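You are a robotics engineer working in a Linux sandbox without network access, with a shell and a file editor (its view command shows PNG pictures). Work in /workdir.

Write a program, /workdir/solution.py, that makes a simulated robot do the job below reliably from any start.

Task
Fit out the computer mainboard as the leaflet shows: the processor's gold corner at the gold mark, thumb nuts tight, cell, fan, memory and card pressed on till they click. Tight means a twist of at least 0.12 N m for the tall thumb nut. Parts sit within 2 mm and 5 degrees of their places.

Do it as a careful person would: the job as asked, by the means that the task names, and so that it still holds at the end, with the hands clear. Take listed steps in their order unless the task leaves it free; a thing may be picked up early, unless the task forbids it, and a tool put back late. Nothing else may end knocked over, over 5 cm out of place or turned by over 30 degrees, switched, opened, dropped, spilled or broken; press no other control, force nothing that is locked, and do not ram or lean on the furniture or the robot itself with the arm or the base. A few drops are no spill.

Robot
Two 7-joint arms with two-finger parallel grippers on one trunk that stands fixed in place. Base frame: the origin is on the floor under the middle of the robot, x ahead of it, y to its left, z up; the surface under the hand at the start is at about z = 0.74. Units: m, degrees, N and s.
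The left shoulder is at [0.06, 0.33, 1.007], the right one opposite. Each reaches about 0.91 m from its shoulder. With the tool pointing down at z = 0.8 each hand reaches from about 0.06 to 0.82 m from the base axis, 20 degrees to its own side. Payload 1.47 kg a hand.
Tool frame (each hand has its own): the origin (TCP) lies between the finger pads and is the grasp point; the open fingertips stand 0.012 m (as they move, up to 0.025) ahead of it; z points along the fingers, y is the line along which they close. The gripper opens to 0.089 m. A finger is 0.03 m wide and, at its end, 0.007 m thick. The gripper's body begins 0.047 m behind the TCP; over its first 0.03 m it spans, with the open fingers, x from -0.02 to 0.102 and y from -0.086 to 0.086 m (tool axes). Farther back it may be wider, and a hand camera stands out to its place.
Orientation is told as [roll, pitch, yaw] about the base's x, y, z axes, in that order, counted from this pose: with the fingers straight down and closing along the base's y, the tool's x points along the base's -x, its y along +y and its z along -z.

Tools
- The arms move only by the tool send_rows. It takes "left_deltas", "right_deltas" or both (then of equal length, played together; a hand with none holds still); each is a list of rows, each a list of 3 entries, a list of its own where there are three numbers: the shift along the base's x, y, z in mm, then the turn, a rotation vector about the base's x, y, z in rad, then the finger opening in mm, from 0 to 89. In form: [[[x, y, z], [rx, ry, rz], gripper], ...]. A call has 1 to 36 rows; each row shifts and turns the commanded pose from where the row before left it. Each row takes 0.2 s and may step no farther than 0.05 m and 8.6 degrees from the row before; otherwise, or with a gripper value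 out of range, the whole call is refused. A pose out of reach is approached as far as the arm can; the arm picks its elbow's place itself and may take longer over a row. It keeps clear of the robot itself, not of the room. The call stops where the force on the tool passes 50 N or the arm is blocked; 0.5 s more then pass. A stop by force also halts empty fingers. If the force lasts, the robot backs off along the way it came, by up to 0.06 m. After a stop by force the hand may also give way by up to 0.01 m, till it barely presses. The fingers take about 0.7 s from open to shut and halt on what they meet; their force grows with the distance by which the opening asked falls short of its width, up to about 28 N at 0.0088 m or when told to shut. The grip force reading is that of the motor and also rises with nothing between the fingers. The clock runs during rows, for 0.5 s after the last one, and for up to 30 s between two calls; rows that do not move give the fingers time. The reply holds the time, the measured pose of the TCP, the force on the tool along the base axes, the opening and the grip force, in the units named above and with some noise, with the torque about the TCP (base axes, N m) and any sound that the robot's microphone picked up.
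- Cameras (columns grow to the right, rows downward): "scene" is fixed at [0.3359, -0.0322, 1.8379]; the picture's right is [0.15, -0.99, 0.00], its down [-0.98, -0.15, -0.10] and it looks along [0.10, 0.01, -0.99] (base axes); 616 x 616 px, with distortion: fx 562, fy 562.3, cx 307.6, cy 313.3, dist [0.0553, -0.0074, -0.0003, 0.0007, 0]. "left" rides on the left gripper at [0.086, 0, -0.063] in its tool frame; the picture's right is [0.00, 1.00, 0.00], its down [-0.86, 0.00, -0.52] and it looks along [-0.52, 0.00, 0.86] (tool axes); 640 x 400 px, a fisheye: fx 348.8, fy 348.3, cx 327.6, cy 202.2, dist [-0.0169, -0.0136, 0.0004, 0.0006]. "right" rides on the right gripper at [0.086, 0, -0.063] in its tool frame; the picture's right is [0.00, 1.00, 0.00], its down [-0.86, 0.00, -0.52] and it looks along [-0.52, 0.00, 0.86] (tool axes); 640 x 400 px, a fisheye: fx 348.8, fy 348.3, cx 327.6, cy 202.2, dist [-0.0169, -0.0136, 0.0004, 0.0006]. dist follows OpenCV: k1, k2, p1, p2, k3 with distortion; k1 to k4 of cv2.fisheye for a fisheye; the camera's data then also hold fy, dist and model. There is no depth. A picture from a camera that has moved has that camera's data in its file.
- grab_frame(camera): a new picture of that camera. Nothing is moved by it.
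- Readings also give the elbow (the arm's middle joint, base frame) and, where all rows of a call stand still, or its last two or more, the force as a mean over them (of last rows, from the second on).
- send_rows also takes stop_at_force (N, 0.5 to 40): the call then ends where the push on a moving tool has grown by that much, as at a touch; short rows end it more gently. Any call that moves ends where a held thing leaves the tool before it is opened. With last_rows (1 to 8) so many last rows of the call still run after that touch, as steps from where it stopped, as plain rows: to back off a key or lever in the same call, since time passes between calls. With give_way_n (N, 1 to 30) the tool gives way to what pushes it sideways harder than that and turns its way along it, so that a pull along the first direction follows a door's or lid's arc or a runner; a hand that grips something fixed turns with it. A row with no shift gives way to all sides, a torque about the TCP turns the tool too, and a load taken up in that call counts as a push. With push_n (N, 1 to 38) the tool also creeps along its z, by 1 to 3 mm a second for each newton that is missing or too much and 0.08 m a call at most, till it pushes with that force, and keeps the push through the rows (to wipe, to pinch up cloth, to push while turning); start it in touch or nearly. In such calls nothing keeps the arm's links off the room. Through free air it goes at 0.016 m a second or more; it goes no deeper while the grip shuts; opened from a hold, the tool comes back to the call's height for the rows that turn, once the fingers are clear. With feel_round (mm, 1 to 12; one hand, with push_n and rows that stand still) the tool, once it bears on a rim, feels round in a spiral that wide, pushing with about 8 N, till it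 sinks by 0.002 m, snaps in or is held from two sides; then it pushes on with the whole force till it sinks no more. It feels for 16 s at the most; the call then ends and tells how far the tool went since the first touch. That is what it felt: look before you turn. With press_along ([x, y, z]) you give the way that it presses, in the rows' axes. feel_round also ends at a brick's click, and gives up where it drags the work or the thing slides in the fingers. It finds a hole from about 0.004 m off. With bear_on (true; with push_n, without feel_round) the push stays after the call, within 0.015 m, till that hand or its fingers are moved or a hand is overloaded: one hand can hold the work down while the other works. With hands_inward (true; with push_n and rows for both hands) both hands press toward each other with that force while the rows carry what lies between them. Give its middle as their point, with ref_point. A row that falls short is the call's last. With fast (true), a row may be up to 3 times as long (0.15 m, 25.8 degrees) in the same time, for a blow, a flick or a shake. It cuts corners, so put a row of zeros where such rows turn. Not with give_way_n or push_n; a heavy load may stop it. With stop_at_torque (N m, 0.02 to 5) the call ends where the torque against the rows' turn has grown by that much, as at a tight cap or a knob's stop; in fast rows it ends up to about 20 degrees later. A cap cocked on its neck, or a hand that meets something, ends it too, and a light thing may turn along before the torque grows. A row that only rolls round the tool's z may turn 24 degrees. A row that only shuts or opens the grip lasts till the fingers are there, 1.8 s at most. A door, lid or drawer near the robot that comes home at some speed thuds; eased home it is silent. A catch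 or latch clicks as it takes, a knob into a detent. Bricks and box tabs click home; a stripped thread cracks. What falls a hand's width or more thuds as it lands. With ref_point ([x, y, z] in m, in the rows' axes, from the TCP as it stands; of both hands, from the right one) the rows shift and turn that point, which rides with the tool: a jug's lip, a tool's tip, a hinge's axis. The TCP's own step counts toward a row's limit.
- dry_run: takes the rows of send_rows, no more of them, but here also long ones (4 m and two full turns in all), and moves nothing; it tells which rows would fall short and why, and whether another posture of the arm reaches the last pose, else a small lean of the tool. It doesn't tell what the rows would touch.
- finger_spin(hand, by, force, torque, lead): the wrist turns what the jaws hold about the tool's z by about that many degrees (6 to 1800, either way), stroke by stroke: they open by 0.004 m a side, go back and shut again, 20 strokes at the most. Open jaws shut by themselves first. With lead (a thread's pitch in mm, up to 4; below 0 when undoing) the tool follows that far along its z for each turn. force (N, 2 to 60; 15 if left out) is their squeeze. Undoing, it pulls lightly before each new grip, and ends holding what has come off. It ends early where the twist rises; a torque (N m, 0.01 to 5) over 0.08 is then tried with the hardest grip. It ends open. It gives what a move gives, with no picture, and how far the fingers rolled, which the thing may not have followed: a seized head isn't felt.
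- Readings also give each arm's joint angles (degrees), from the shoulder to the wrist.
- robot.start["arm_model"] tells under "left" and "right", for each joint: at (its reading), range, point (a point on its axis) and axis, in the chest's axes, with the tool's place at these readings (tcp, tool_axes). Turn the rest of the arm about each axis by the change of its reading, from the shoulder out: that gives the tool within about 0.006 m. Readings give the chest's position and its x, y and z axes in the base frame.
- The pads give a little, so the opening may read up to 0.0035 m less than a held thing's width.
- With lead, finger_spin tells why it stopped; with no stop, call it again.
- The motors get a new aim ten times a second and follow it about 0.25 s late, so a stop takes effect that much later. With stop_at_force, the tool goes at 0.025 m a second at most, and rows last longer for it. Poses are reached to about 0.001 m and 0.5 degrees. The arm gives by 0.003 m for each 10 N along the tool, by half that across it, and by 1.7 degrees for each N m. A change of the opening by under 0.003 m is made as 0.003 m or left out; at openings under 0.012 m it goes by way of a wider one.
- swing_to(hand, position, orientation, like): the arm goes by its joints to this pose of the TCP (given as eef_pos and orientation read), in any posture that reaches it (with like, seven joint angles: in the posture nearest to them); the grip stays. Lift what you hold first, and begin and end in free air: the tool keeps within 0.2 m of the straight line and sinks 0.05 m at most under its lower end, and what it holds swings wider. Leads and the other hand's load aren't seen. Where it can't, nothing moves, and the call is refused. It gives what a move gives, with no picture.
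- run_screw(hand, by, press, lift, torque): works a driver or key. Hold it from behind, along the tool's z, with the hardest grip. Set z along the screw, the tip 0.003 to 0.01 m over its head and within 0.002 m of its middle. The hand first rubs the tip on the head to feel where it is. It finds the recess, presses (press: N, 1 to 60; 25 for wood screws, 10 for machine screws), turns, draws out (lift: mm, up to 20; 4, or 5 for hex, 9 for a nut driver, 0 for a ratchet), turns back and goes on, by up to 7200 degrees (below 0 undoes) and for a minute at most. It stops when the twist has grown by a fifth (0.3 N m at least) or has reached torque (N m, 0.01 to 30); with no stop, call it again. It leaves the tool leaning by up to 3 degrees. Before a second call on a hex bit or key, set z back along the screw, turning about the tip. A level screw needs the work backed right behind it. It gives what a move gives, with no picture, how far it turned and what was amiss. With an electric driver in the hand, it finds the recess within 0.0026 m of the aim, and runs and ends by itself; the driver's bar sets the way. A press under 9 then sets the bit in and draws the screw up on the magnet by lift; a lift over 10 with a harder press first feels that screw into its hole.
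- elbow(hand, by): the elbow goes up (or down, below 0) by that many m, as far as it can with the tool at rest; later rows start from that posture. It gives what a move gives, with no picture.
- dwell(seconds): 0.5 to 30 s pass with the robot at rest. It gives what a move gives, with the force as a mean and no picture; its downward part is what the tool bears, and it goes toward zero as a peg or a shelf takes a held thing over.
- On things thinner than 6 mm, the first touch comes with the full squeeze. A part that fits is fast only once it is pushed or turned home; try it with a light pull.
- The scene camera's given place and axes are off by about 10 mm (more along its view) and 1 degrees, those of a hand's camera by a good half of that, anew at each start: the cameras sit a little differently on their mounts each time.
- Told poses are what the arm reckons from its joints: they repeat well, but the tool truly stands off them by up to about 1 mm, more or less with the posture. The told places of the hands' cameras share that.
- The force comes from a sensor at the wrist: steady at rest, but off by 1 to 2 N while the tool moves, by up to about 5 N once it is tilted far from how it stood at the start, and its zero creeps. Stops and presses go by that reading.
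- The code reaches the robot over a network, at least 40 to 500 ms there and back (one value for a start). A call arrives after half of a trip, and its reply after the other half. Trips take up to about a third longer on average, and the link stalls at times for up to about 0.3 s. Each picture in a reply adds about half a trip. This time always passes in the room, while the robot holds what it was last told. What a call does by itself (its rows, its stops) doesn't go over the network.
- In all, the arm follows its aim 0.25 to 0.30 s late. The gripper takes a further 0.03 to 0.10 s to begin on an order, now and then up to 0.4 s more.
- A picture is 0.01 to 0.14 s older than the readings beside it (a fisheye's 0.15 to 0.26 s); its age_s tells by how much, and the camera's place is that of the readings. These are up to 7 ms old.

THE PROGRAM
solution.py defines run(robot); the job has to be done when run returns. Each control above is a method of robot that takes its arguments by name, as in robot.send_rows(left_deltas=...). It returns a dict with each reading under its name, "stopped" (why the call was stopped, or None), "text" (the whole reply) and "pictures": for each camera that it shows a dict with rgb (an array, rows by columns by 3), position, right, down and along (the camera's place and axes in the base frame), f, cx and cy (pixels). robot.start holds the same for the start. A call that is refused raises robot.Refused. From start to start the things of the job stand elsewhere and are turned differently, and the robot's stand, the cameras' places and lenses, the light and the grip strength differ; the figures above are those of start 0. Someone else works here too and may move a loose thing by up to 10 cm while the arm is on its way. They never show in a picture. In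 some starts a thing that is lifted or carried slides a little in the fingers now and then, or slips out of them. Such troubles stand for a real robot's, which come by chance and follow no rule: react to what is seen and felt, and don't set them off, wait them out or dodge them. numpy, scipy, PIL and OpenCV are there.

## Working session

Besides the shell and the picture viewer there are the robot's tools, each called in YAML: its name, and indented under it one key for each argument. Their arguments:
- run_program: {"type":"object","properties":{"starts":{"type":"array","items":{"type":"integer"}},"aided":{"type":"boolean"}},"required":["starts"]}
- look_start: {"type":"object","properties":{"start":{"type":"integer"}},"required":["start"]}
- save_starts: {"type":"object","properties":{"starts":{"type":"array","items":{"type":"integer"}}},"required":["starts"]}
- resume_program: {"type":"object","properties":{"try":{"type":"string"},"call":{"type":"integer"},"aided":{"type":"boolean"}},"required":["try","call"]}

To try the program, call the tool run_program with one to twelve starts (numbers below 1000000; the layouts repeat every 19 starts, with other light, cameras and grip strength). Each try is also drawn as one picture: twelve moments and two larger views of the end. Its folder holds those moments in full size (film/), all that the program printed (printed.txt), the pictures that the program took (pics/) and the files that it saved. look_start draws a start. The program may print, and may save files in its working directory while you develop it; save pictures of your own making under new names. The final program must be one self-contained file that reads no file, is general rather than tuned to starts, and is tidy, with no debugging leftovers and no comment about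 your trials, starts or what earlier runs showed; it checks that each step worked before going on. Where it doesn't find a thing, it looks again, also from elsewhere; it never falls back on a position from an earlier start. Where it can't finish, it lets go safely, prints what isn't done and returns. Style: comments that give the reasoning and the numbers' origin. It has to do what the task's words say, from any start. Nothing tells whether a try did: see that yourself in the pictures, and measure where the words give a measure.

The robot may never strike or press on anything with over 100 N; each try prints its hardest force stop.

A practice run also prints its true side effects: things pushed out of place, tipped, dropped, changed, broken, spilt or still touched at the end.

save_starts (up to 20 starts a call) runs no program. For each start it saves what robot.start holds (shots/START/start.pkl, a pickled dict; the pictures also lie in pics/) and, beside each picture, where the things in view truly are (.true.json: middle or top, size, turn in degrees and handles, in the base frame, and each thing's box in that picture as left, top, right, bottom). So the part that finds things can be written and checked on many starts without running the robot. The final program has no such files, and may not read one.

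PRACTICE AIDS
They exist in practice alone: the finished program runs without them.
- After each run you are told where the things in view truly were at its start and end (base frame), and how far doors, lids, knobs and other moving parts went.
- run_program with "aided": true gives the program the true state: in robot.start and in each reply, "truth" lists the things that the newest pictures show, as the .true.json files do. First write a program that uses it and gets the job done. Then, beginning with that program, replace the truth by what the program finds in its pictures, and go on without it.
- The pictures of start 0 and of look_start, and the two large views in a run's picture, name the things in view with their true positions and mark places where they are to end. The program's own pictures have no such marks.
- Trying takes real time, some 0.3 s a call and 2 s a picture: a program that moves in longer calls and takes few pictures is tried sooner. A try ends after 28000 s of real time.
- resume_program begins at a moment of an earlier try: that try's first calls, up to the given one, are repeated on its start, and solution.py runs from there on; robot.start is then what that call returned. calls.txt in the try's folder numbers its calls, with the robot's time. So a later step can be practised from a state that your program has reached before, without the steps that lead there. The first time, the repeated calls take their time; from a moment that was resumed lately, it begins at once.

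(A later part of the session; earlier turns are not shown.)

```bash
cd /workdir; ls; wc -l src/*.py; cat src/10_geometry.py src/20_vision.py
```

```text
__pycache__
all.sh
ba.py
ba_left.pkl
base.py
cal0.pkl
cal5.pkl
cal6.pkl
data.py
dev.py
exp.py
g1.py
g2.py
g3.py
g4.py
geo.py
k1.py
k10.py
k11.py
k12.py
k13.py
k14.py
k15.py
k16.py
k2.py
k3.py
k4.py
k5.py
k6.py
k7.py
k8.py
k9.py
kin.py
lg
main.py
mont.py
pics
rec.py
runs
shots
solution.py
src
start0
t1.py
t10.py
t2.py
t3.py
t4.py
t5.py
t6.py
t7.py
t8.py
t9.py
v
v_left.pkl
xr.npy
  120 src/10_geometry.py
  297 src/20_vision.py
  127 src/30_models.py
  143 src/40_arm.py
   69 src/45_calibrate.py
  157 src/50_search.py
   70 src/60_grips.py
  155 src/70_plan.py
 1138 total
import copy
import functools
import itertools

import cv2
import numpy as np
from numpy.linalg import inv, norm
from scipy.optimize import least_squares
from scipy.spatial.transform import Rotation

# ---------------------------------------------------------------------------
# Poses: 4 x 4 matrices, in mm; angles in degrees
# ---------------------------------------------------------------------------

UP = np.array([0.0, 0.0, 1.0])


def shift(x=0.0, y=0.0, z=0.0):
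    pose = np.eye(4)
    pose[:3, 3] = x, y, z
    return pose


def turn(x=0.0, y=0.0, z=0.0):
    """The turn with this rotation vector."""
    pose = np.eye(4)
    pose[:3, :3] = cv2.Rodrigues(np.radians([x, y, z], dtype=float))[0]
    return pose


def step(six):
    return shift(*six[:3]) @ turn(*six[3:6])


def apply(pose, points):
    return np.asarray(points, float) @ pose[:3, :3].T + pose[:3, 3]


def place_of(pose):
    return pose[:3, 3].copy()


def yaw_of(pose):
    return np.degrees(np.arctan2(pose[1, 0], pose[0, 0]))


def tilt_of(pose):
    """How far the pose's z stands from the vertical."""
    return np.degrees(np.arccos(np.clip(pose[2, 2], -1, 1)))


def turn_between(a, b):
    """The rotation vector (rad, base axes) that takes the axes of a to those of b."""
    return Rotation.from_matrix(b[:3, :3] @ a[:3, :3].T).as_rotvec()


def apart(a, b):
    """The distance and the angle between two poses."""
    return norm(a[:3, 3] - b[:3, 3]), np.degrees(norm(turn_between(a, b)))


def wrapped(angle, period=360):
    return (angle + period / 2) % period - period / 2


def unit(vectors):
    vectors = np.asarray(vectors, float)
    return vectors / np.maximum(norm(vectors, axis=-1, keepdims=True), 1e-9)


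def box(x0, x1, y0, y1, z0, z1):
    return np.array([[x0, y0, z0], [x1, y1, z1]], float)


def opposite(corners):
    """A box turned half round the z axis."""
    return np.sort(corners * [-1, -1, 1], axis=0)


def disc(radius, z0, z1):
    """Three boxes that make up a cylinder, to within 4 % of its radius."""
    return [box(-a, a, -b, b, z0, z1) for a, b in radius * np.array([(0.96, 0.4), (0.73, 0.73), (0.4, 0.96)])]


def hidden(points, eye, boxes):
    """Which points have one of the boxes between them and the eye (all in the boxes' frame)."""
    if not len(boxes):
        return np.zeros(len(points), bool)
    ray = eye - points
    ray[np.abs(ray) < 1e-6] = 1e-6
    cuts = (np.asarray(boxes)[:, :, None] - points) / ray
    enters, leaves = cuts.min(1).max(-1), cuts.max(1).min(-1)
    return ((enters < leaves) & (leaves > 0) & (enters < 1)).any(0)


def solids(pose, boxes):
    """Boxes at a pose (or at many) as rows of their middle, their three axes and their half sizes."""
    boxes, pose = np.asarray(boxes, float), np.asarray(pose)[..., None, :, :]
    axes = np.swapaxes(pose[..., :3, :3], -1, -2)
    middle = pose[..., :3, 3] + np.einsum('...k,...kj->...j', boxes.mean(1), axes)
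    parts = middle, axes[..., 0, :], axes[..., 1, :], axes[..., 2, :], (boxes[:, 1] - boxes[:, 0]) / 2
    return np.stack(np.broadcast_arrays(*parts), -2)


def gaps(a, b, far=40.0):
    """The room between each solid of a and each of b: the widest gap along any of their 15
    separating axes. It is negative where they overlap, and is not worked out beyond far."""
    shape, a = a.shape[:-2], a.reshape(-1, 5, 3)
    between = b[:, 0] - a[:, None, 0]
    outside = np.abs(np.einsum('abj,bkj->abk', between, b[:, 1:4])) - b[:, 4]
    near = np.nonzero(outside.max(-1) < far + norm(a[:, None, 4], axis=-1))
    a, b = a[near[0]], b[near[1]]
    crossed = np.cross(a[:, 1:4, None], b[:, None, 1:4]).reshape(-1, 9, 3)
    axes = np.concatenate([a[:, 1:4], b[:, 1:4], unit(crossed + 1e-6)], 1)
    widths = sum(np.abs(axes @ (s[:, 1:4] * s[:, 4, :, None]).transpose(0, 2, 1)).sum(-1) for s in (a, b))
    room = np.full(between.shape[:2], far)
    room[near] = np.minimum((np.abs(np.einsum('nkj,nj->nk', axes, between[near])) - widths).max(1, initial=-np.inf), far)
    return room.reshape(*shape, -1)


# ---------------------------------------------------------------------------
# Seeing: edge models, fitted to the pictures of the hand cameras
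# ---------------------------------------------------------------------------

# How the inside of an outline differs from what lies round it, as weights of red, green
# and blue. The hues sum to zero, so shade and shadow don't count. ANY takes every change.
LIGHT, DARK = unit([1, 1, 1]), unit([-1, -1, -1])
GREEN, GOLD = unit([-1, 1, 0]), unit([1, 0, -1])
BLUE, RED = unit([-1, 0, 1]), unit([2, -1, -1])
ANY = np.zeros(3)


def rect(x0, x1, y0, y1):
    return [(x0, y0), (x1, y0), (x1, y1), (x0, y1)]


def square(x, y, half):
    return rect(x - half, x + half, y - half, y + half)


def circle(x, y, radius, sides=24):
    angles = np.arange(sides) * 2 * np.pi / sides
    return np.c_[np.cos(angles), np.sin(angles)] * radius * 1.004 + (x, y)


class Shape:
    """A thing as short pieces of edge, and as boxes that hide edges and stand in the way."""

    def __init__(self, *boxes):
        self.boxes = list(boxes)
        # A piece: place, direction, outward direction, its two faces' normals, contrast.
        self.pieces = np.zeros((0, 6, 3))

    def edge(self, a, b, outward, face, other_face, contrast, spacing):
        a, b = np.asarray(a, float), np.asarray(b, float)
        count = max(1, round(norm(b - a) / spacing))
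        pieces = np.tile(np.array([a, unit(b - a), unit(outward), face, other_face, contrast]), (count, 1, 1))
        pieces[:, 0] += (np.arange(count)[:, None] + 0.5) / count * (b - a)
        self.pieces = np.concatenate([self.pieces, pieces])
        return self

    def patch(self, outline, z, contrast, spacing=2.0):
        """A flat mark that faces +z. Outlines run anticlockwise."""
        for a, b in zip(outline, np.roll(outline, -1, 0)):
            side = unit([b[1] - a[1], a[0] - b[0], 0])
            self.edge([*a, z], [*b, z], side, UP, np.zeros(3), contrast, spacing)
        return self

    def prism(self, outline, z0, z1, contrast, spacing=2.0):
        """A body of one colour; only its silhouette is looked for."""
        following = np.roll(outline, -1, 0)
        sides = [unit([b[1] - a[1], a[0] - b[0], 0]) for a, b in zip(outline, following)]
        for a, b, side, before in zip(outline, following, sides, np.roll(sides, 1, 0)):
            self.edge([*a, z1], [*b, z1], side + UP, UP, side, contrast, spacing)
            self.edge([*a, z0], [*b, z0], side - UP, -UP, side, contrast, spacing)
            if z1 - z0 > 2 * spacing:
                self.edge([*a, z0], [*a, z1], side + before, before, side, contrast, spacing)
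        return self

    def add(self, other, pose):
        """Takes in another shape, put at this pose."""
        pieces = other.pieces.copy()
        pieces[:, :5] = pieces[:, :5] @ pose[:3, :3].T
        pieces[:, 0] += pose[:3, 3]
        self.pieces = np.concatenate([self.pieces, pieces])
        for corners in other.boxes:
            corners = apply(pose, list(itertools.product(*corners.T)))
            self.boxes.append(np.array([corners.min(0), corners.max(0)]))
        return self

    def seen_from(self, eye):
        """The pieces that show as an outline: one of their faces is turned to the eye, one not."""
        to_eye = unit(eye - self.pieces[:, 0])
        facing = np.einsum('nkj,nj->nk', self.pieces[:, 3:5], to_eye) > 0
        pieces = self.pieces[facing[:, 0] != facing[:, 1]]
        # The boxes are shrunk a little so that they don't hide their own edges.
        shrunk = [b + np.minimum(0.7, (b[1] - b[0]) / 2.5) * [[1], [-1]] for b in self.boxes]
        return pieces[~hidden(pieces[:, 0], eye, shrunk)]


def tip_z(opening):
    """How far the fingertips stand ahead of the TCP. They swing on 55 mm links, which gives
    the stated 12 mm when open and 25 mm at the most."""
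    return np.sqrt(55.0 ** 2 - (opening / 2 - 8.9) ** 2) - 30.04


# Points all over a cube, for the lens bends a box's edges.
CUBE = np.array(list(itertools.product(np.linspace(-1, 1, 5), repeat=3)))


class View:
    """A picture of a hand camera, with the tool's pose and the opening at that moment."""

    def __init__(self, picture, tool, opening, camera):
        self.tool, self.opening, self.camera = tool, opening, camera
        self.raw, self.original = picture['rgb'], self
        self.blank = np.zeros(self.raw.shape[:2], np.uint8)
        self.focus = np.array([picture['f'], picture.get('fy', picture['f'])])
        self.centre = np.array([picture['cx'], picture['cy']])
        self.dist = np.asarray(picture['dist'], float)[:4]
        self.size = np.array(self.raw.shape[1::-1])
        tip, half = tip_z(opening), opening / 2
        finger = [box(-17, 17, half - 1.5, half + 11, -30, tip + 1.5), box(-20, 20, half - 5, half + 30, -60, tip - 36)]
        self.fingers = finger + [opposite(b) for b in finger]

    @property
    def pose(self):
        return self.tool @ self.camera.mount

    def without(self, things, margin=2.5):
        """The same view with these things blanked out, lest their edges be taken for another's."""
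        view = copy.copy(self)
        view.blank = self.blank.copy()
        for solid in (solid for thing in things for solid in thing.solids):
            hull = self.pixels(apply(inv(self.pose), solid[0] + (CUBE * (solid[4] + margin)) @ solid[1:4]))
            cv2.fillConvexPoly(view.blank, cv2.convexHull(np.int32(hull)), 1)
        return view

    def pixels(self, points):
        """Points in the camera's frame to pixels (the fisheye model of OpenCV)."""
        off_axis = np.hypot(points[..., 0], points[..., 1])
        angle = np.minimum(np.arctan2(off_axis, points[..., 2]), 1.4)
        bent = angle * np.polyval([*self.dist[::-1], 1], angle ** 2)
        return points[..., :2] * (bent / np.maximum(off_axis, 1e-9))[..., None] * self.focus + self.centre

    def shows(self, points, margin=4, fingers=True):
        """Which points (camera frame) lie in the picture, not blanked out nor behind a finger."""
        pixels = self.pixels(points)
        # The lens leaves the picture's corners black, from a radius of about 1.03 f on.
        inside = ((pixels > margin) & (pixels < self.size - 1 - margin)).all(-1)
        inside &= norm((pixels - self.centre) / self.focus, axis=-1) < 1.0
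        inside &= self.blank[tuple(np.int32(np.clip(pixels, 0, self.size - 1)).T[::-1])] == 0
        if fingers:
            mount = self.camera.mount
            inside &= ~hidden(apply(mount, points), place_of(mount), self.fingers)
        return inside

    def sample(self, pixels, blur=0.7):
        picture = smoothed(self.original, blur, tuple(self.camera.balance))
        return cv2.remap(picture, pixels.astype(np.float32), None, cv2.INTER_LINEAR, None, cv2.BORDER_REPLICATE)

    def colours(self, points):
        """The colours at those of the points (base frame) that the picture shows."""
        points = apply(inv(self.pose), points)
        points = points[self.shows(points)]
        return self.sample(self.pixels(points)[None])[0] if len(points) else np.zeros((0, 3))

    def plan(self, grid):
        """The picture laid onto a grid of points (base frame), and where it shows them."""
        points = apply(inv(self.pose), grid)
        return self.sample(self.pixels(points)), self.shows(points.reshape(-1, 3)).reshape(grid.shape[:2])

    def outline(self, shape, relative):
        """The visible pieces of a shape at this pose in the camera's frame: the pieces, their
        pixels, and their outward normals in the picture."""
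        return self.trace(shape.seen_from(place_of(inv(relative))), relative)

    def trace(self, pieces, relative):
        pieces = pieces[self.shows(apply(relative, pieces[:, 0]))]
        here, ahead, outside = (self.pixels(apply(relative, pieces[:, 0] + 0.2 * d))
                                for d in (0, pieces[:, 1], pieces[:, 2]))
        normal = unit(ahead - here)[:, ::-1] * [1, -1]
        normal *= np.sign(np.sum(normal * (outside - here), 1))[:, None]
        return pieces, here, normal

    def edges_near(self, pieces, pixels, normal, reach):
        """For each piece the offset (px, along its normal) and the strength of the best edge."""
        offsets = np.arange(-reach - 2, reach + 3)
        line = pixels[:, None] + offsets[:, None] * normal[:, None]
        across = normal[:, None, ::-1] * [1, -1]
        profile = sum(self.sample(line + k * across) for k in (-1, 0, 1)) / 3
        strength = contrast_of(profile[:, :-2], profile[:, 2:], pieces[:, None, 5], relative=False)
        level = profile.mean((1, 2))[:, None] + 40
        before, middle, after = strength[:, :-2], strength[:, 1:-1], strength[:, 2:]
        peak = (middle >= before) & (middle > after)
        # Among clear edges the nearest wins; a faint one must be much nearer.
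        merit = peak * np.clip(middle / level, 0, 0.3) ** 0.5 * np.exp(-0.5 * (offsets[2:-2] / (0.7 * reach)) ** 2)
        # Bright metal has highlights just inside its outline, so of its edges the outermost wins.
        farther_out = np.maximum.accumulate((middle * peak)[:, ::-1], 1)[:, ::-1]
        farther_out = np.c_[farther_out[:, 1:], np.zeros(len(pieces))] * ~pieces[:, 5].any(-1)[:, None]
        merit /= 1 + np.clip(farther_out / level / CLEAR_EDGE, 0, 1.5) ** 2 * OUTER
        best = np.arange(len(pieces)), merit.argmax(1)
        curve = np.minimum(before[best] - 2 * middle[best] + after[best], -1e-6)
        fine = np.clip(0.5 * (before[best] - after[best]) / curve, -0.5, 0.5)
        return offsets[2:-2][best[1]] + fine, (middle * peak / level)[best]


@functools.lru_cache(maxsize=8)
def smoothed(view, blur, balance):
    return cv2.GaussianBlur(view.raw * np.float32(balance), (0, 0), blur)


def contrast_of(inside, outside, weights, relative=True):
    change = inside - outside
    contrast = np.where(weights.any(-1), np.einsum('...j,...j', change, weights),
                        0.8 * np.sqrt(np.einsum('...j,...j', change, change)))
    return contrast / (np.einsum('...j->...', inside + outside) / 6 + 40) if relative else contrast


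OUTER = 0.5
CLEAR_EDGE = 0.06  # relative contrast over 2 px; grain and the mats' shading stay under half of it


def adjust(sightings, spread, reaches=(8, 5, 3, 2)):
    """Finds the unknowns that lay model edges best on picture edges.

    A sighting is (view, shape, relative), where relative(unknowns) is the shape's pose in the
    camera's frame. The unknowns start at zero and are expected within their spread.
    Returns them, and for each sighting the count of visible pieces and of those that match.
    """
    spread = np.asarray(spread, float)
    x = np.zeros(len(spread))
    free = np.flatnonzero(spread)
    for reach in reaches:
        found = []
        for view, shape, relative in sightings:
            pieces, pixels, normal = view.outline(shape, relative(x))
            if len(pieces):
                offset, strength = view.edges_near(pieces, pixels, normal, reach)
                found.append((view, relative, pieces[:, 0], pixels + offset[:, None] * normal, normal, strength))
        if not found:
            return x, np.zeros((len(sightings), 2))

        def misses(x):
            return np.concatenate([np.sum((view.pixels(apply(relative(x), points)) - edge) * normal, 1)
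                                   for view, relative, points, edge, normal, _ in found])

        strength = np.concatenate([f[5] for f in found])
        trust = np.clip(strength / CLEAR_EDGE - 0.5, 0, 1)
        miss = misses(x)
        slopes = np.stack([(misses(x + 0.01 * np.eye(len(x))[i]) - miss) / 0.01 for i in free], 1)
        # Neighbouring pieces err together, so each counts as if good to about 2 px.
        prior, change = 4 / spread[free] ** 2, np.zeros(len(free))
        for scale in np.geomspace(reach, 0.2 * reach + 0.1, 6):
            weight = trust / (1 + ((miss + slopes @ change) / scale) ** 2) ** 1.5
            change = np.linalg.solve(slopes.T @ (slopes * weight[:, None]) + np.diag(prior),
                                     -slopes.T @ (weight * miss) - prior * x[free])
        x[free] += change
    return x, np.array([matches(view, shape, relative(x)) for view, shape, relative in sightings])


def matches(view, shape, relative):
    """The count of the shape's visible pieces, and of those with a clear edge within a pixel."""
    pieces, pixels, normal = view.outline(shape, relative)
    if not len(pieces):
        return 0, 0
    offset, strength = view.edges_near(pieces, pixels, normal, 2)
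    return len(pieces), np.sum(np.clip(strength / CLEAR_EDGE - 0.5, 0, 1) * np.clip(2 - 1.4 * np.abs(offset), 0, 1))


def share(counts):
    """The share of matching pieces; a handful of them proves nothing."""
    visible, matching = np.sum(counts, 0)
    return matching / max(visible, 25)


def refine(shape, views, pose, spread, reaches=(8, 5, 3, 2)):
    """The best pose near this one, and its share of matching edges. The spread (three shifts,
    three turns) counts along the base's axes, round the pose's origin."""
    origin = shift(*place_of(pose))
    axes = inv(origin) @ pose
    sightings = [(view, shape, lambda x, before=inv(view.pose) @ origin: before @ step(x) @ axes) for view in views]
    x, counts = adjust(sightings, spread, reaches)
    return origin @ step(x) @ axes, share(counts)


def sweep(shape, view, pose, offsets, slack):
    """How well the shape's outline fits (1 at best) at this pose moved by each of the level
    offsets. An edge may be off by about the slack (mm)."""
    to_camera = inv(view.pose)
    whole = shape.seen_from(apply(inv(pose), place_of(view.pose)))
    whole = whole[np.linspace(0, len(whole) - 1, min(len(whole), 80)).astype(int)]
    pieces, pixels, normal = view.trace(whole, to_camera @ pose)
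    if len(pieces) < 8:
        return np.zeros(len(offsets))
    # Over a few centimetres the pixels follow the offsets in proportion.
    points = apply(to_camera @ pose, pieces[:, 0])
    slopes = np.array([view.pixels(points + to_camera[:3, k]) - pixels for k in (0, 1)])
    moved = pixels + np.tensordot(offsets, slopes, 1)
    reach = max(1.3, slack * np.median(norm(slopes, axis=-1)))
    blur = max(0.7, round(reach) / 2)
    core, inside, outside, beyond = (view.sample(moved + k * reach * normal, blur) for k in (-2, -1, 1, 2.5))
    fit = contrast_of(inside, outside, pieces[:, 5]) / (2 * CLEAR_EDGE)
    # Bright metal mirrors the ground along its flanks, so its core counts too. And as an edge of
    # any colour is found all over clutter, it needs plain ground beyond it.
    plain = ~pieces[:, 5].any(-1)
    core, clutter = (contrast_of(c[:, plain], outside[:, plain], ANY) / (2 * CLEAR_EDGE) for c in (core, beyond))
    fit[:, plain] = np.clip(np.maximum(core, fit[:, plain]) - clutter + 0.2, 0, 1)
    return np.clip(fit, -0.5, 1).sum(1) / max(len(pieces), 0.7 * len(whole))


def lattice(x0, x1, y0, y1, pitch):
    return np.stack(np.meshgrid(np.arange(x0, x1 + 1e-6, pitch), np.arange(y0, y1 + 1e-6, pitch), indexing='ij'), -1)


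def at_height(places, z):
    return np.concatenate([places, np.broadcast_to(z, places.shape[:-1])[..., None]], -1)
```

```bash
cd /workdir; cat src/30_models.py src/40_arm.py src/45_calibrate.py
```

```text
# ---------------------------------------------------------------------------
# The things, as measured in calibrated close-ups
# ---------------------------------------------------------------------------

TABLE_Z = 740.0
TRAY = 16.4  # from the table to the board's green top, whose middle is the board's origin
SOCKET = np.array([-18.0, 32.0])
STUDS = [SOCKET + (x, y) for y in (37.5, -37.5) for x in (37.5, -37.5)]
STUD_TOP = 26.0
HOLDER = np.array([-58.0, -42.0])
MEMORY_SLOTS = (54.0, 73.0)
CARD_SLOT = -78.0


def board_shape():
    shape = Shape(box(-106, 106, -106, 106, -TRAY, 0), box(-95, -78, -12, 85, 0, 27), box(83, 94, -31, 23, 0, 12),
                  box(-20, 14, -52, -28, 0, 8), box(-72, -64, 6, 59, 0, 7), box(-47, 9, 79, 87, 0, 5),
                  box(-71, 25, -82, -74, 0, 7), *(box(x - 3.6, x + 3.6, -50, 95, 0, 6.2) for x in MEMORY_SLOTS),
                  *(box(x - 2.5, x + 2.5, y - 2.5, y + 2.5, 0, STUD_TOP) for x, y in STUDS))
    shape.prism(square(0, 0, 94.8), -1.6, 0, GREEN, 6)
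    shape.patch([(-49.2, 0.8), (-37.5, 0.8), (-49.2, 12.5)], 0, GOLD, 1.5)
    shape.patch(square(*SOCKET, 17.7), 3.1, GOLD, 2.5).patch(square(*SOCKET, 5.5), 3.1, -GOLD)
    shape.prism(circle(*HOLDER, 12.1), 0, 2.9, -GREEN).patch(rect(-63.2, -52.8, -44.2, -39.8), 1, LIGHT, 1.5)
    for x, y in [(-68, 10 + 9 * k) for k in range(6)] + [(36, -60), (44, -68), (36, -76)]:
        shape.patch(circle(x, y, 3.15, 12), 6.5, LIGHT)
    for chip in square(62, -77, 7), rect(74, 81, -80, -72), rect(22, 32, -44, -36), square(-79.5, -55.5, 4.5):
        shape.prism(chip, 0, 0.8, -GREEN)
    shape.patch(rect(83.3, 93.6, -30.5, 22.5), 11.8, LIGHT, 3)
    for x in MEMORY_SLOTS:
        shape.patch(rect(x - 3.75, x + 3.75, 90.7, 95.1), 9.6, LIGHT, 1.5)
    shape.patch(rect(-70.7, -66.4, -81.8, -74.2), 9.6, LIGHT, 1.5)
    shape.prism(rect(-66.4, 24.9, -81.7, -74.3), 0, 6.7, BLUE, 4).prism(rect(-20.2, 14.1, -51.7, -28.3), 0, 8, BLUE, 3)
    return shape


BOARD = board_shape()


# Each part has its origin in the middle of its foot, and the board's axes when it is fitted.


def processor_shape():
    shape = Shape(box(-18.75, 18.75, -18.75, 18.75, 0, 1.3), box(-15, 15, -15, 15, 0, 4.4))
    shape.prism(square(0, 0, 18.75), 0, 1.3, GREEN).patch(square(0, 0, 15.1), 4.4, LIGHT)
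    shape.patch([(-14, -14), (-6, -14), (-14, -6)], 4.4, GOLD, 1)
    return shape.patch([(-18.8, -18.8), (-9, -18.8), (-18.8, -9)], 1.3, GOLD, 1.5)


def cell_shape():
    return Shape(*disc(10, 0, 3.2)).patch(circle(0, 0, 10.1), 3.2, ANY)


def spacer_shape():
    shape = Shape(*disc(6, 0, 12))
    return shape.patch(circle(0, 0, 6.05, 16), 12, ANY).patch(circle(0, 0, 2.7, 16), 12, DARK).prism(circle(0, 0, 6, 16), 0, 12, ANY, 3)


def sink_shape():
    shape = Shape(box(-28, 28, -28, 28, 0, 33.6)).prism(rect(-27.6, 27.6, -28, 28), 6.3, 33.6, ANY, 4)
    for x in (-13.75, 0, 13.75):  # three of the 21 fins, to tell which way they run
        shape.patch(rect(x - 0.7, x + 0.7, -14, 14), 33.6, LIGHT, 4)
    corner = Shape(box(31, 44, 31, 44, 4.6, 6.3), box(26, 35, 26, 35, 4.6, 6.3), box(20.3, 23.7, 20.3, 23.7, 33, 39))
    corner.patch(circle(37.5, 37.5, 2.95, 12), 6.3, ANY).patch(circle(37.5, 37.5, 7, 16), 6.3, ANY)
    corner.prism(circle(22, 22, 1.7, 8), 33.6, 37.5, RED, 1.2)
    for quarter in range(4):
        shape.add(corner, turn(z=90 * quarter))
    return shape


def fan_shape():
    outline = [p[:2] for k in range(4) for p in apply(turn(z=90 * k), [(27.9, 24, 0), (26.7, 26.7, 0), (24, 27.9, 0)])]
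    shape = Shape(box(-28, 28, -28, 28, 0, 15)).prism(outline, 0, 15, DARK, 3).patch(circle(0, 0, 8.1), 14.1, BLUE)
    for x, y in square(0, 0, 22):
        shape.patch(circle(x, y, 2.3, 8), 15, DARK)
    return shape


def nut_shape():
    shape = Shape(*disc(4.9, 0, 33), *disc(8.85, 33, 45))
    return shape.prism(circle(0, 0, 4.9, 16), 0, 33, ANY).prism(circle(0, 0, 8.85), 33, 45, ANY)


def stick_shape():
    shape = Shape(box(-3.4, 3.4, -63.5, 63.5, 7.7, 33.5), box(-0.7, 0.7, -66.5, 66.5, 0, 12))
    shape.prism(rect(-3.4, 3.4, -63.5, 51.6), 7.7, 33.3, RED, 4).prism(rect(-3.5, 3.5, 51.6, 63.6), 7.7, 33.5, LIGHT, 1.5)
    label = Shape().patch(rect(-30.7, 30.7, 13.4, 28.1), 3.4, -RED, 3)
    return shape.add(label, turn(z=90) @ turn(x=90)).add(label, turn(z=-90) @ turn(x=90))


def card_shape():
    """Drawn as it lies on its back, with the gold edge on y = 0, and then stood up."""
    bodies = box(-9.6, 26.2, -48.2, -20.3, 0, 8.5), box(-55.7, -37.9, -39.2, -22.1, 0, 13.1), box(-57.3, -55.8, -62, -10, -1.3, 15.4)
    flat = Shape(box(-56, 42.1, -52.4, -10, -0.8, 0.8), box(-42.1, 42.1, -10, 0, -0.8, 0.8), *bodies)
    flat.prism([(-56, -52.4), (42.1, -52.4), (42.1, 0), (-42.1, 0), (-42.1, -10), (-56, -10)], -0.8, 0.8, BLUE, 3)
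    flat.prism(rect(-9.6, 26.2, -48.2, -20.3), 0.8, 8.5, -BLUE, 3).prism(rect(-29.7, -18.1, -26, -16.4), 0.8, 2.4, -BLUE)
    flat.patch(rect(-55.7, -37.9, -39.2, -22.1), 13.1, LIGHT).patch(rect(-57.3, -55.8, -62, -10), 15.4, LIGHT, 3)
    flat.add(Shape().patch(rect(-57.3, -55.8, 10, 62), 1.3, LIGHT, 3), turn(x=180))
    flat.prism(rect(-27.4, 40.8, -4, -1.1), -0.9, 0.9, GOLD, 3)
    return Shape().add(flat, turn(x=-90))

MAT = unit(DARK - GOLD)  # darker and greyer than the table


def peg_mat_shape():
    shape = Shape(box(-100, 100, -105, 105, 0, 4), box(43, 67, -80, -56, 4, 11), box(-36, -24, -74, -62, 4, 11))
    shape.prism(rect(-100, 100, -105, 105), 0, 4, MAT, 8)
    for x, (y, top) in itertools.product((-72, -24, 24, 72), ((0, 12), (68, 17))):
        shape.add(Shape(box(-2, 2, -2, 2, 4, top)).prism(circle(0, 0, 2, 8), 4, top, DARK, 1.5), shift(x, y))
    return shape


def clip_mat_shape():
    """It looks the same from both ends, so its clips are put at both."""
    clips = [box(x - 5, x + 5, -15, 15, 4, 12) for x in (-74, -31, 31, 74)]
    return Shape(box(-95, 95, -80, 80, 0, 4), *clips).prism(rect(-95, 95, -80, 80), 0, 4, MAT, 8)


# The leaflet is an A3 sheet that leans back by 30 degrees. Its origin is the middle of its
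# foot, its x runs up the sheet, and the box takes in the stand behind it.
LEAFLET_LEAN = turn(y=-60)


def leaflet_shape():
    shape = Shape(box(0, 300, -211, 211, -130, 0))
    for a, b, outward in [((0, 210), (0, -210), (-1, 0)), ((0, 210), (150, 210), (0, 1)), ((0, -210), (150, -210), (0, -1))]:
        shape.edge([*a, 0], [*b, 0], [*outward, 0], UP, np.zeros(3), unit(LIGHT - GOLD), 10)
    return shape


# ---------------------------------------------------------------------------
# The arms
# ---------------------------------------------------------------------------

FINGERS_DOWN = np.diag([-1.0, 1.0, -1.0, 1.0])
# The stated place of a hand camera; its axes are the picture's right, down and along.
STATED_MOUNT = shift(86.3, 0, -63) @ turn(y=-31.15) @ turn(z=90)
WIDE_OPEN = 88.0


def hand(yaw, lean=0.0):
    """Tool axes with the fingers down and the camera towards this bearing. A lean turns the
    tool about the line along which it closes, and raises the camera's side."""
    return turn(z=yaw + 180) @ FINGERS_DOWN @ turn(y=lean)


class Chain:
    """An arm's kinematics, for many postures at once."""

    def __init__(self, start, name):
        model = start['arm_model'][name]
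        chest = shift(*np.multiply(start['chest position'], 1000))
        chest[:3, :3] = np.transpose(start['chest axes'])
        self.zero, self.range = np.array(model['at']), np.array(model['range'])
        self.points = apply(chest, np.multiply(model['point'], 1000))
        self.axes = unit(model['axis'] @ chest[:3, :3].T)
        tool = shift(*np.multiply(model['tcp'], 1000))
        tool[:3, :3] = Rotation.from_matrix(np.transpose(model['tool_axes'])).as_matrix()
        self.tool = chest @ tool
        self.shoulder = self.points[1]

    def forward(self, joints):
        """The tool's poses, and the joints' points and axes."""
        turns = np.radians(joints - self.zero)[..., None] * self.axes
        turns = Rotation.from_rotvec(turns.reshape(-1, 3)).as_matrix().reshape(-1, 7, 3, 3)
        links = np.tile(np.eye(4), (len(joints), 7, 1, 1))
        links[..., :3, :3] = turns
        links[..., :3, 3] = self.points - np.einsum('njab,jb->nja', turns, self.points)
        for j in range(1, 7):
            links[:, j] = links[:, j - 1] @ links[:, j]
        points = np.einsum('njab,jb->nja', links[..., :3, :3], self.points) + links[..., :3, 3]
        return links[:, 6] @ self.tool, points, np.einsum('njab,jb->nja', links[..., :3, :3], self.axes)

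    def solve(self, poses):
        """Joint angles for these poses, with the elbow straight above the line from shoulder to
        wrist, where it is clear of the room. NaN where a pose is out of reach."""
        poses = np.asarray(poses).reshape(-1, 4, 4)
        out = poses[:, :3, 3] - 250 * poses[:, :3, 2] - self.shoulder
        joints = np.tile([0.0, 20, 0, 90, 0, 70, 0], (len(poses), 1))
        joints[:, 0] = np.degrees(np.arctan2(out[:, 1], out[:, 0])) * self.axes[0, 2]
        moving = [0, 1, 3, 4, 5]
        for _ in range(25):
            # The last joint only rolls the tool, so first the TCP and the tool's z are met.
            tools, points, axes = self.forward(joints)
            miss = np.c_[poses[:, :3, 3] - tools[:, :3, 3], 300 * (poses[:, :3, 2] - tools[:, :3, 2])]
            if np.abs(miss).max() < 0.05:
                break
            slopes = np.concatenate([np.cross(axes, tools[:, None, :3, 3] - points),
                                     300 * np.cross(axes, tools[:, None, :3, 2])], -1)[:, moving]
            change = np.linalg.solve(slopes @ slopes.transpose(0, 2, 1) + 100 * np.eye(5), slopes @ miss[..., None])[..., 0]
            joints[:, moving] += np.degrees(change / np.maximum(1, np.abs(change).max(1, keepdims=True) / 0.4))
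        x, wanted = tools[:, :3, 0], poses[:, :3, 0]
        joints[:, 6] = np.degrees(np.arctan2(np.sum(np.cross(x, wanted) * axes[:, 6], 1), np.sum(x * wanted, 1)))
        inside = ((joints > self.range[:, 0] + 4) & (joints < self.range[:, 1] - 4)).all(1)
        joints[~inside | (norm(miss, axis=1) > 0.5)] = np.nan
        return joints


class Camera:
    def __init__(self):
        self.mount = STATED_MOUNT
        self.balance = np.ones(3, np.float32)


class Arm:
    """One arm with its hand camera and its latest readings."""

    def __init__(self, robot, name):
        self.robot, self.name = robot, name
        self.chain, self.camera = Chain(robot.start, name), Camera()
        self.read(robot.start)
        self.jaws = min(self.opening, WIDE_OPEN)  # the opening that was last asked for

    def read(self, reply):
        def reading(key):
            return np.array(reply[f'{self.name}_{key}'], float)

        self.pose = shift(*1000 * reading('eef_pos'))
        self.pose[:3, :3] = Rotation.from_euler('xyz', reading('orientation'), degrees=True).as_matrix()
        self.pose = self.pose @ FINGERS_DOWN
        self.opening, self.joints = 1000 * reading('opening'), reading('joint angles')
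        self.force, self.torque = reading('ft_force'), reading('wrist_torque')
        return reply

    def view(self, picture):
        # The camera's axes are told to more digits than the tool's angles.
        axes = np.transpose([picture[key] for key in ('right', 'down', 'along')])
        tool = self.pose.copy()
        tool[:3, :3] = Rotation.from_matrix(axes).as_matrix() @ STATED_MOUNT[:3, :3].T
        return View(picture, tool, self.opening, self.camera)

    def look(self):
        return self.view(self.robot.grab_frame(camera=self.name)['pictures'][self.name])

    def rows(self, start, end, pace=40.0):
        """The rows of a straight move, with this many mm in each."""
        travel, rotation = place_of(end) - place_of(start), turn_between(start, end)
        count = int(np.ceil(max(norm(travel) / pace, np.degrees(norm(rotation)) / 8, 1e-3)))
        return [[(travel / count).tolist(), (rotation / count).tolist(), self.jaws]] * count

    def still(self, count=1):
        return [[[0, 0, 0], [0, 0, 0], self.jaws]] * count

    def send(self, rows, **options):
        for first in range(0, len(rows), 36):
            reply = self.read(self.robot.send_rows(**{f'{self.name}_deltas': rows[first:first + 36]}, **options))
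            if reply['stopped']:
                break
        return reply

    def move(self, *way, pace=40.0, **options):
        """Goes through these poses. Counting from the measured pose takes out the arm's sag."""
        rows = [row for a, b in zip((self.pose, *way), way) for row in self.rows(a, b, pace)]
        return self.send(rows + self.still(2), **options)

    def settle(self, pose, within=0.25):
        for _ in range(3):
            distance, angle = apart(self.pose, pose)
            if distance < within and angle < within:
                break
            self.move(pose)

    def set_jaws(self, opening):
        self.jaws = float(np.clip(opening, 0, WIDE_OPEN))
        return self.send(self.still(3))

    def swing(self, pose):
        joints = self.chain.solve(pose)[0]
        angles = Rotation.from_matrix((pose @ FINGERS_DOWN)[:3, :3]).as_euler('xyz', degrees=True)
        return self.read(self.robot.swing_to(hand=self.name, position=(place_of(pose) / 1000).tolist(),
                                             orientation=angles.tolist(), like=joints.tolist()))


# ---------------------------------------------------------------------------
# Finding the board, and calibrating the hand cameras on it
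# ---------------------------------------------------------------------------

LOOKING_DOWN = 31.0  # the lean at which a hand camera looks straight down


def overhead(x, y, z, yaw=0.0):
    """The tool's pose that has the camera here, looking straight down."""
    axes = hand(yaw, LOOKING_DOWN)
    return shift(*(np.array([x, y, z]) - place_of(axes @ STATED_MOUNT))) @ axes


def board_in(view):
    """The board's pose as this picture alone tells it, or None. It is the largest green thing."""
    grid = lattice(250, 950, -450, 550, 3)
    colours, shown = view.plan(at_height(grid, TABLE_Z + TRAY))
    green = shown & (colours @ GREEN > 0.06 * (colours.mean(-1) + 20))
    green = cv2.morphologyEx(green.astype(np.uint8), cv2.MORPH_CLOSE, np.ones((7, 7), np.uint8))
    count, labels, sizes, _ = cv2.connectedComponentsWithStats(green)
    if count < 2:
        return None
    middle, _, angle = cv2.minAreaRect(grid[labels == 1 + sizes[1:, 4].argmax()].astype(np.float32))
    fits = [refine(BOARD, [view], shift(*middle, TABLE_Z + TRAY) @ turn(z=angle + 90 * quarter), [8, 8, 15, 1, 1, 4],
                   (12, 8, 5, 3, 2)) for quarter in range(4)]
    pose, agreement = max(fits, key=lambda fit: fit[1])
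    return pose if agreement > 0.45 else None


def board_near(view, pose, radius):
    """The board's pose in a picture whose camera may be off by this radius, or None."""
    offsets = lattice(-radius, radius, -radius, radius, 2).reshape(-1, 2)
    best = offsets[np.argsort(-sweep(BOARD, view, pose, offsets, 2.5))[[0, 4, 12]]]
    fits = [refine(BOARD, [view], shift(*offset) @ pose, [4, 4, 8, 1, 1, 2], (10, 6, 4, 3, 2)) for offset in best]
    pose, agreement = max(fits, key=lambda fit: fit[1])
    return pose if agreement > 0.45 else None


def hand_and_eye(sightings, board):
    """The mount and the board's level pose that explain these pairs of a tool pose and the
    board's pose in the camera's frame."""
    corners = at_height(np.array(square(0, 0, 80), float), 0.0)

    def misses(x):
        mount, pose = STATED_MOUNT @ step(x[:6]), board @ step([*x[6:9], 0, 0, x[9]])
        return np.concatenate([(apply(tool @ mount @ seen, corners) - apply(pose, corners)).ravel()
                               for tool, seen in sightings] + [x[:3] / 8, x[3:6] / 0.8])

    x = least_squares(misses, np.zeros(10), loss='soft_l1').x
    return STATED_MOUNT @ step(x[:6]), board @ step([*x[6:9], 0, 0, x[9]])


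def polish(camera, views, board, z_spread):
    """Fits the camera's mount and the board's pose to the edges in all these pictures."""
    mount = camera.mount

    def level(x):
        return board @ step([*x[6:9], 0, 0, x[9]])

    sightings = [(view, BOARD, lambda x, tool=view.tool: inv(tool @ mount @ step(x[:6])) @ level(x)) for view in views]
    x, counts = adjust(sightings, [3, 3, 3, 0.5, 0.5, 0.5, 3, 3, z_spread, 1], (4, 3, 2))
    camera.mount = mount @ step(x[:6])
    return level(x), share(counts)


def levelled(pose):
    return shift(*place_of(pose)) @ turn(z=yaw_of(pose))
```

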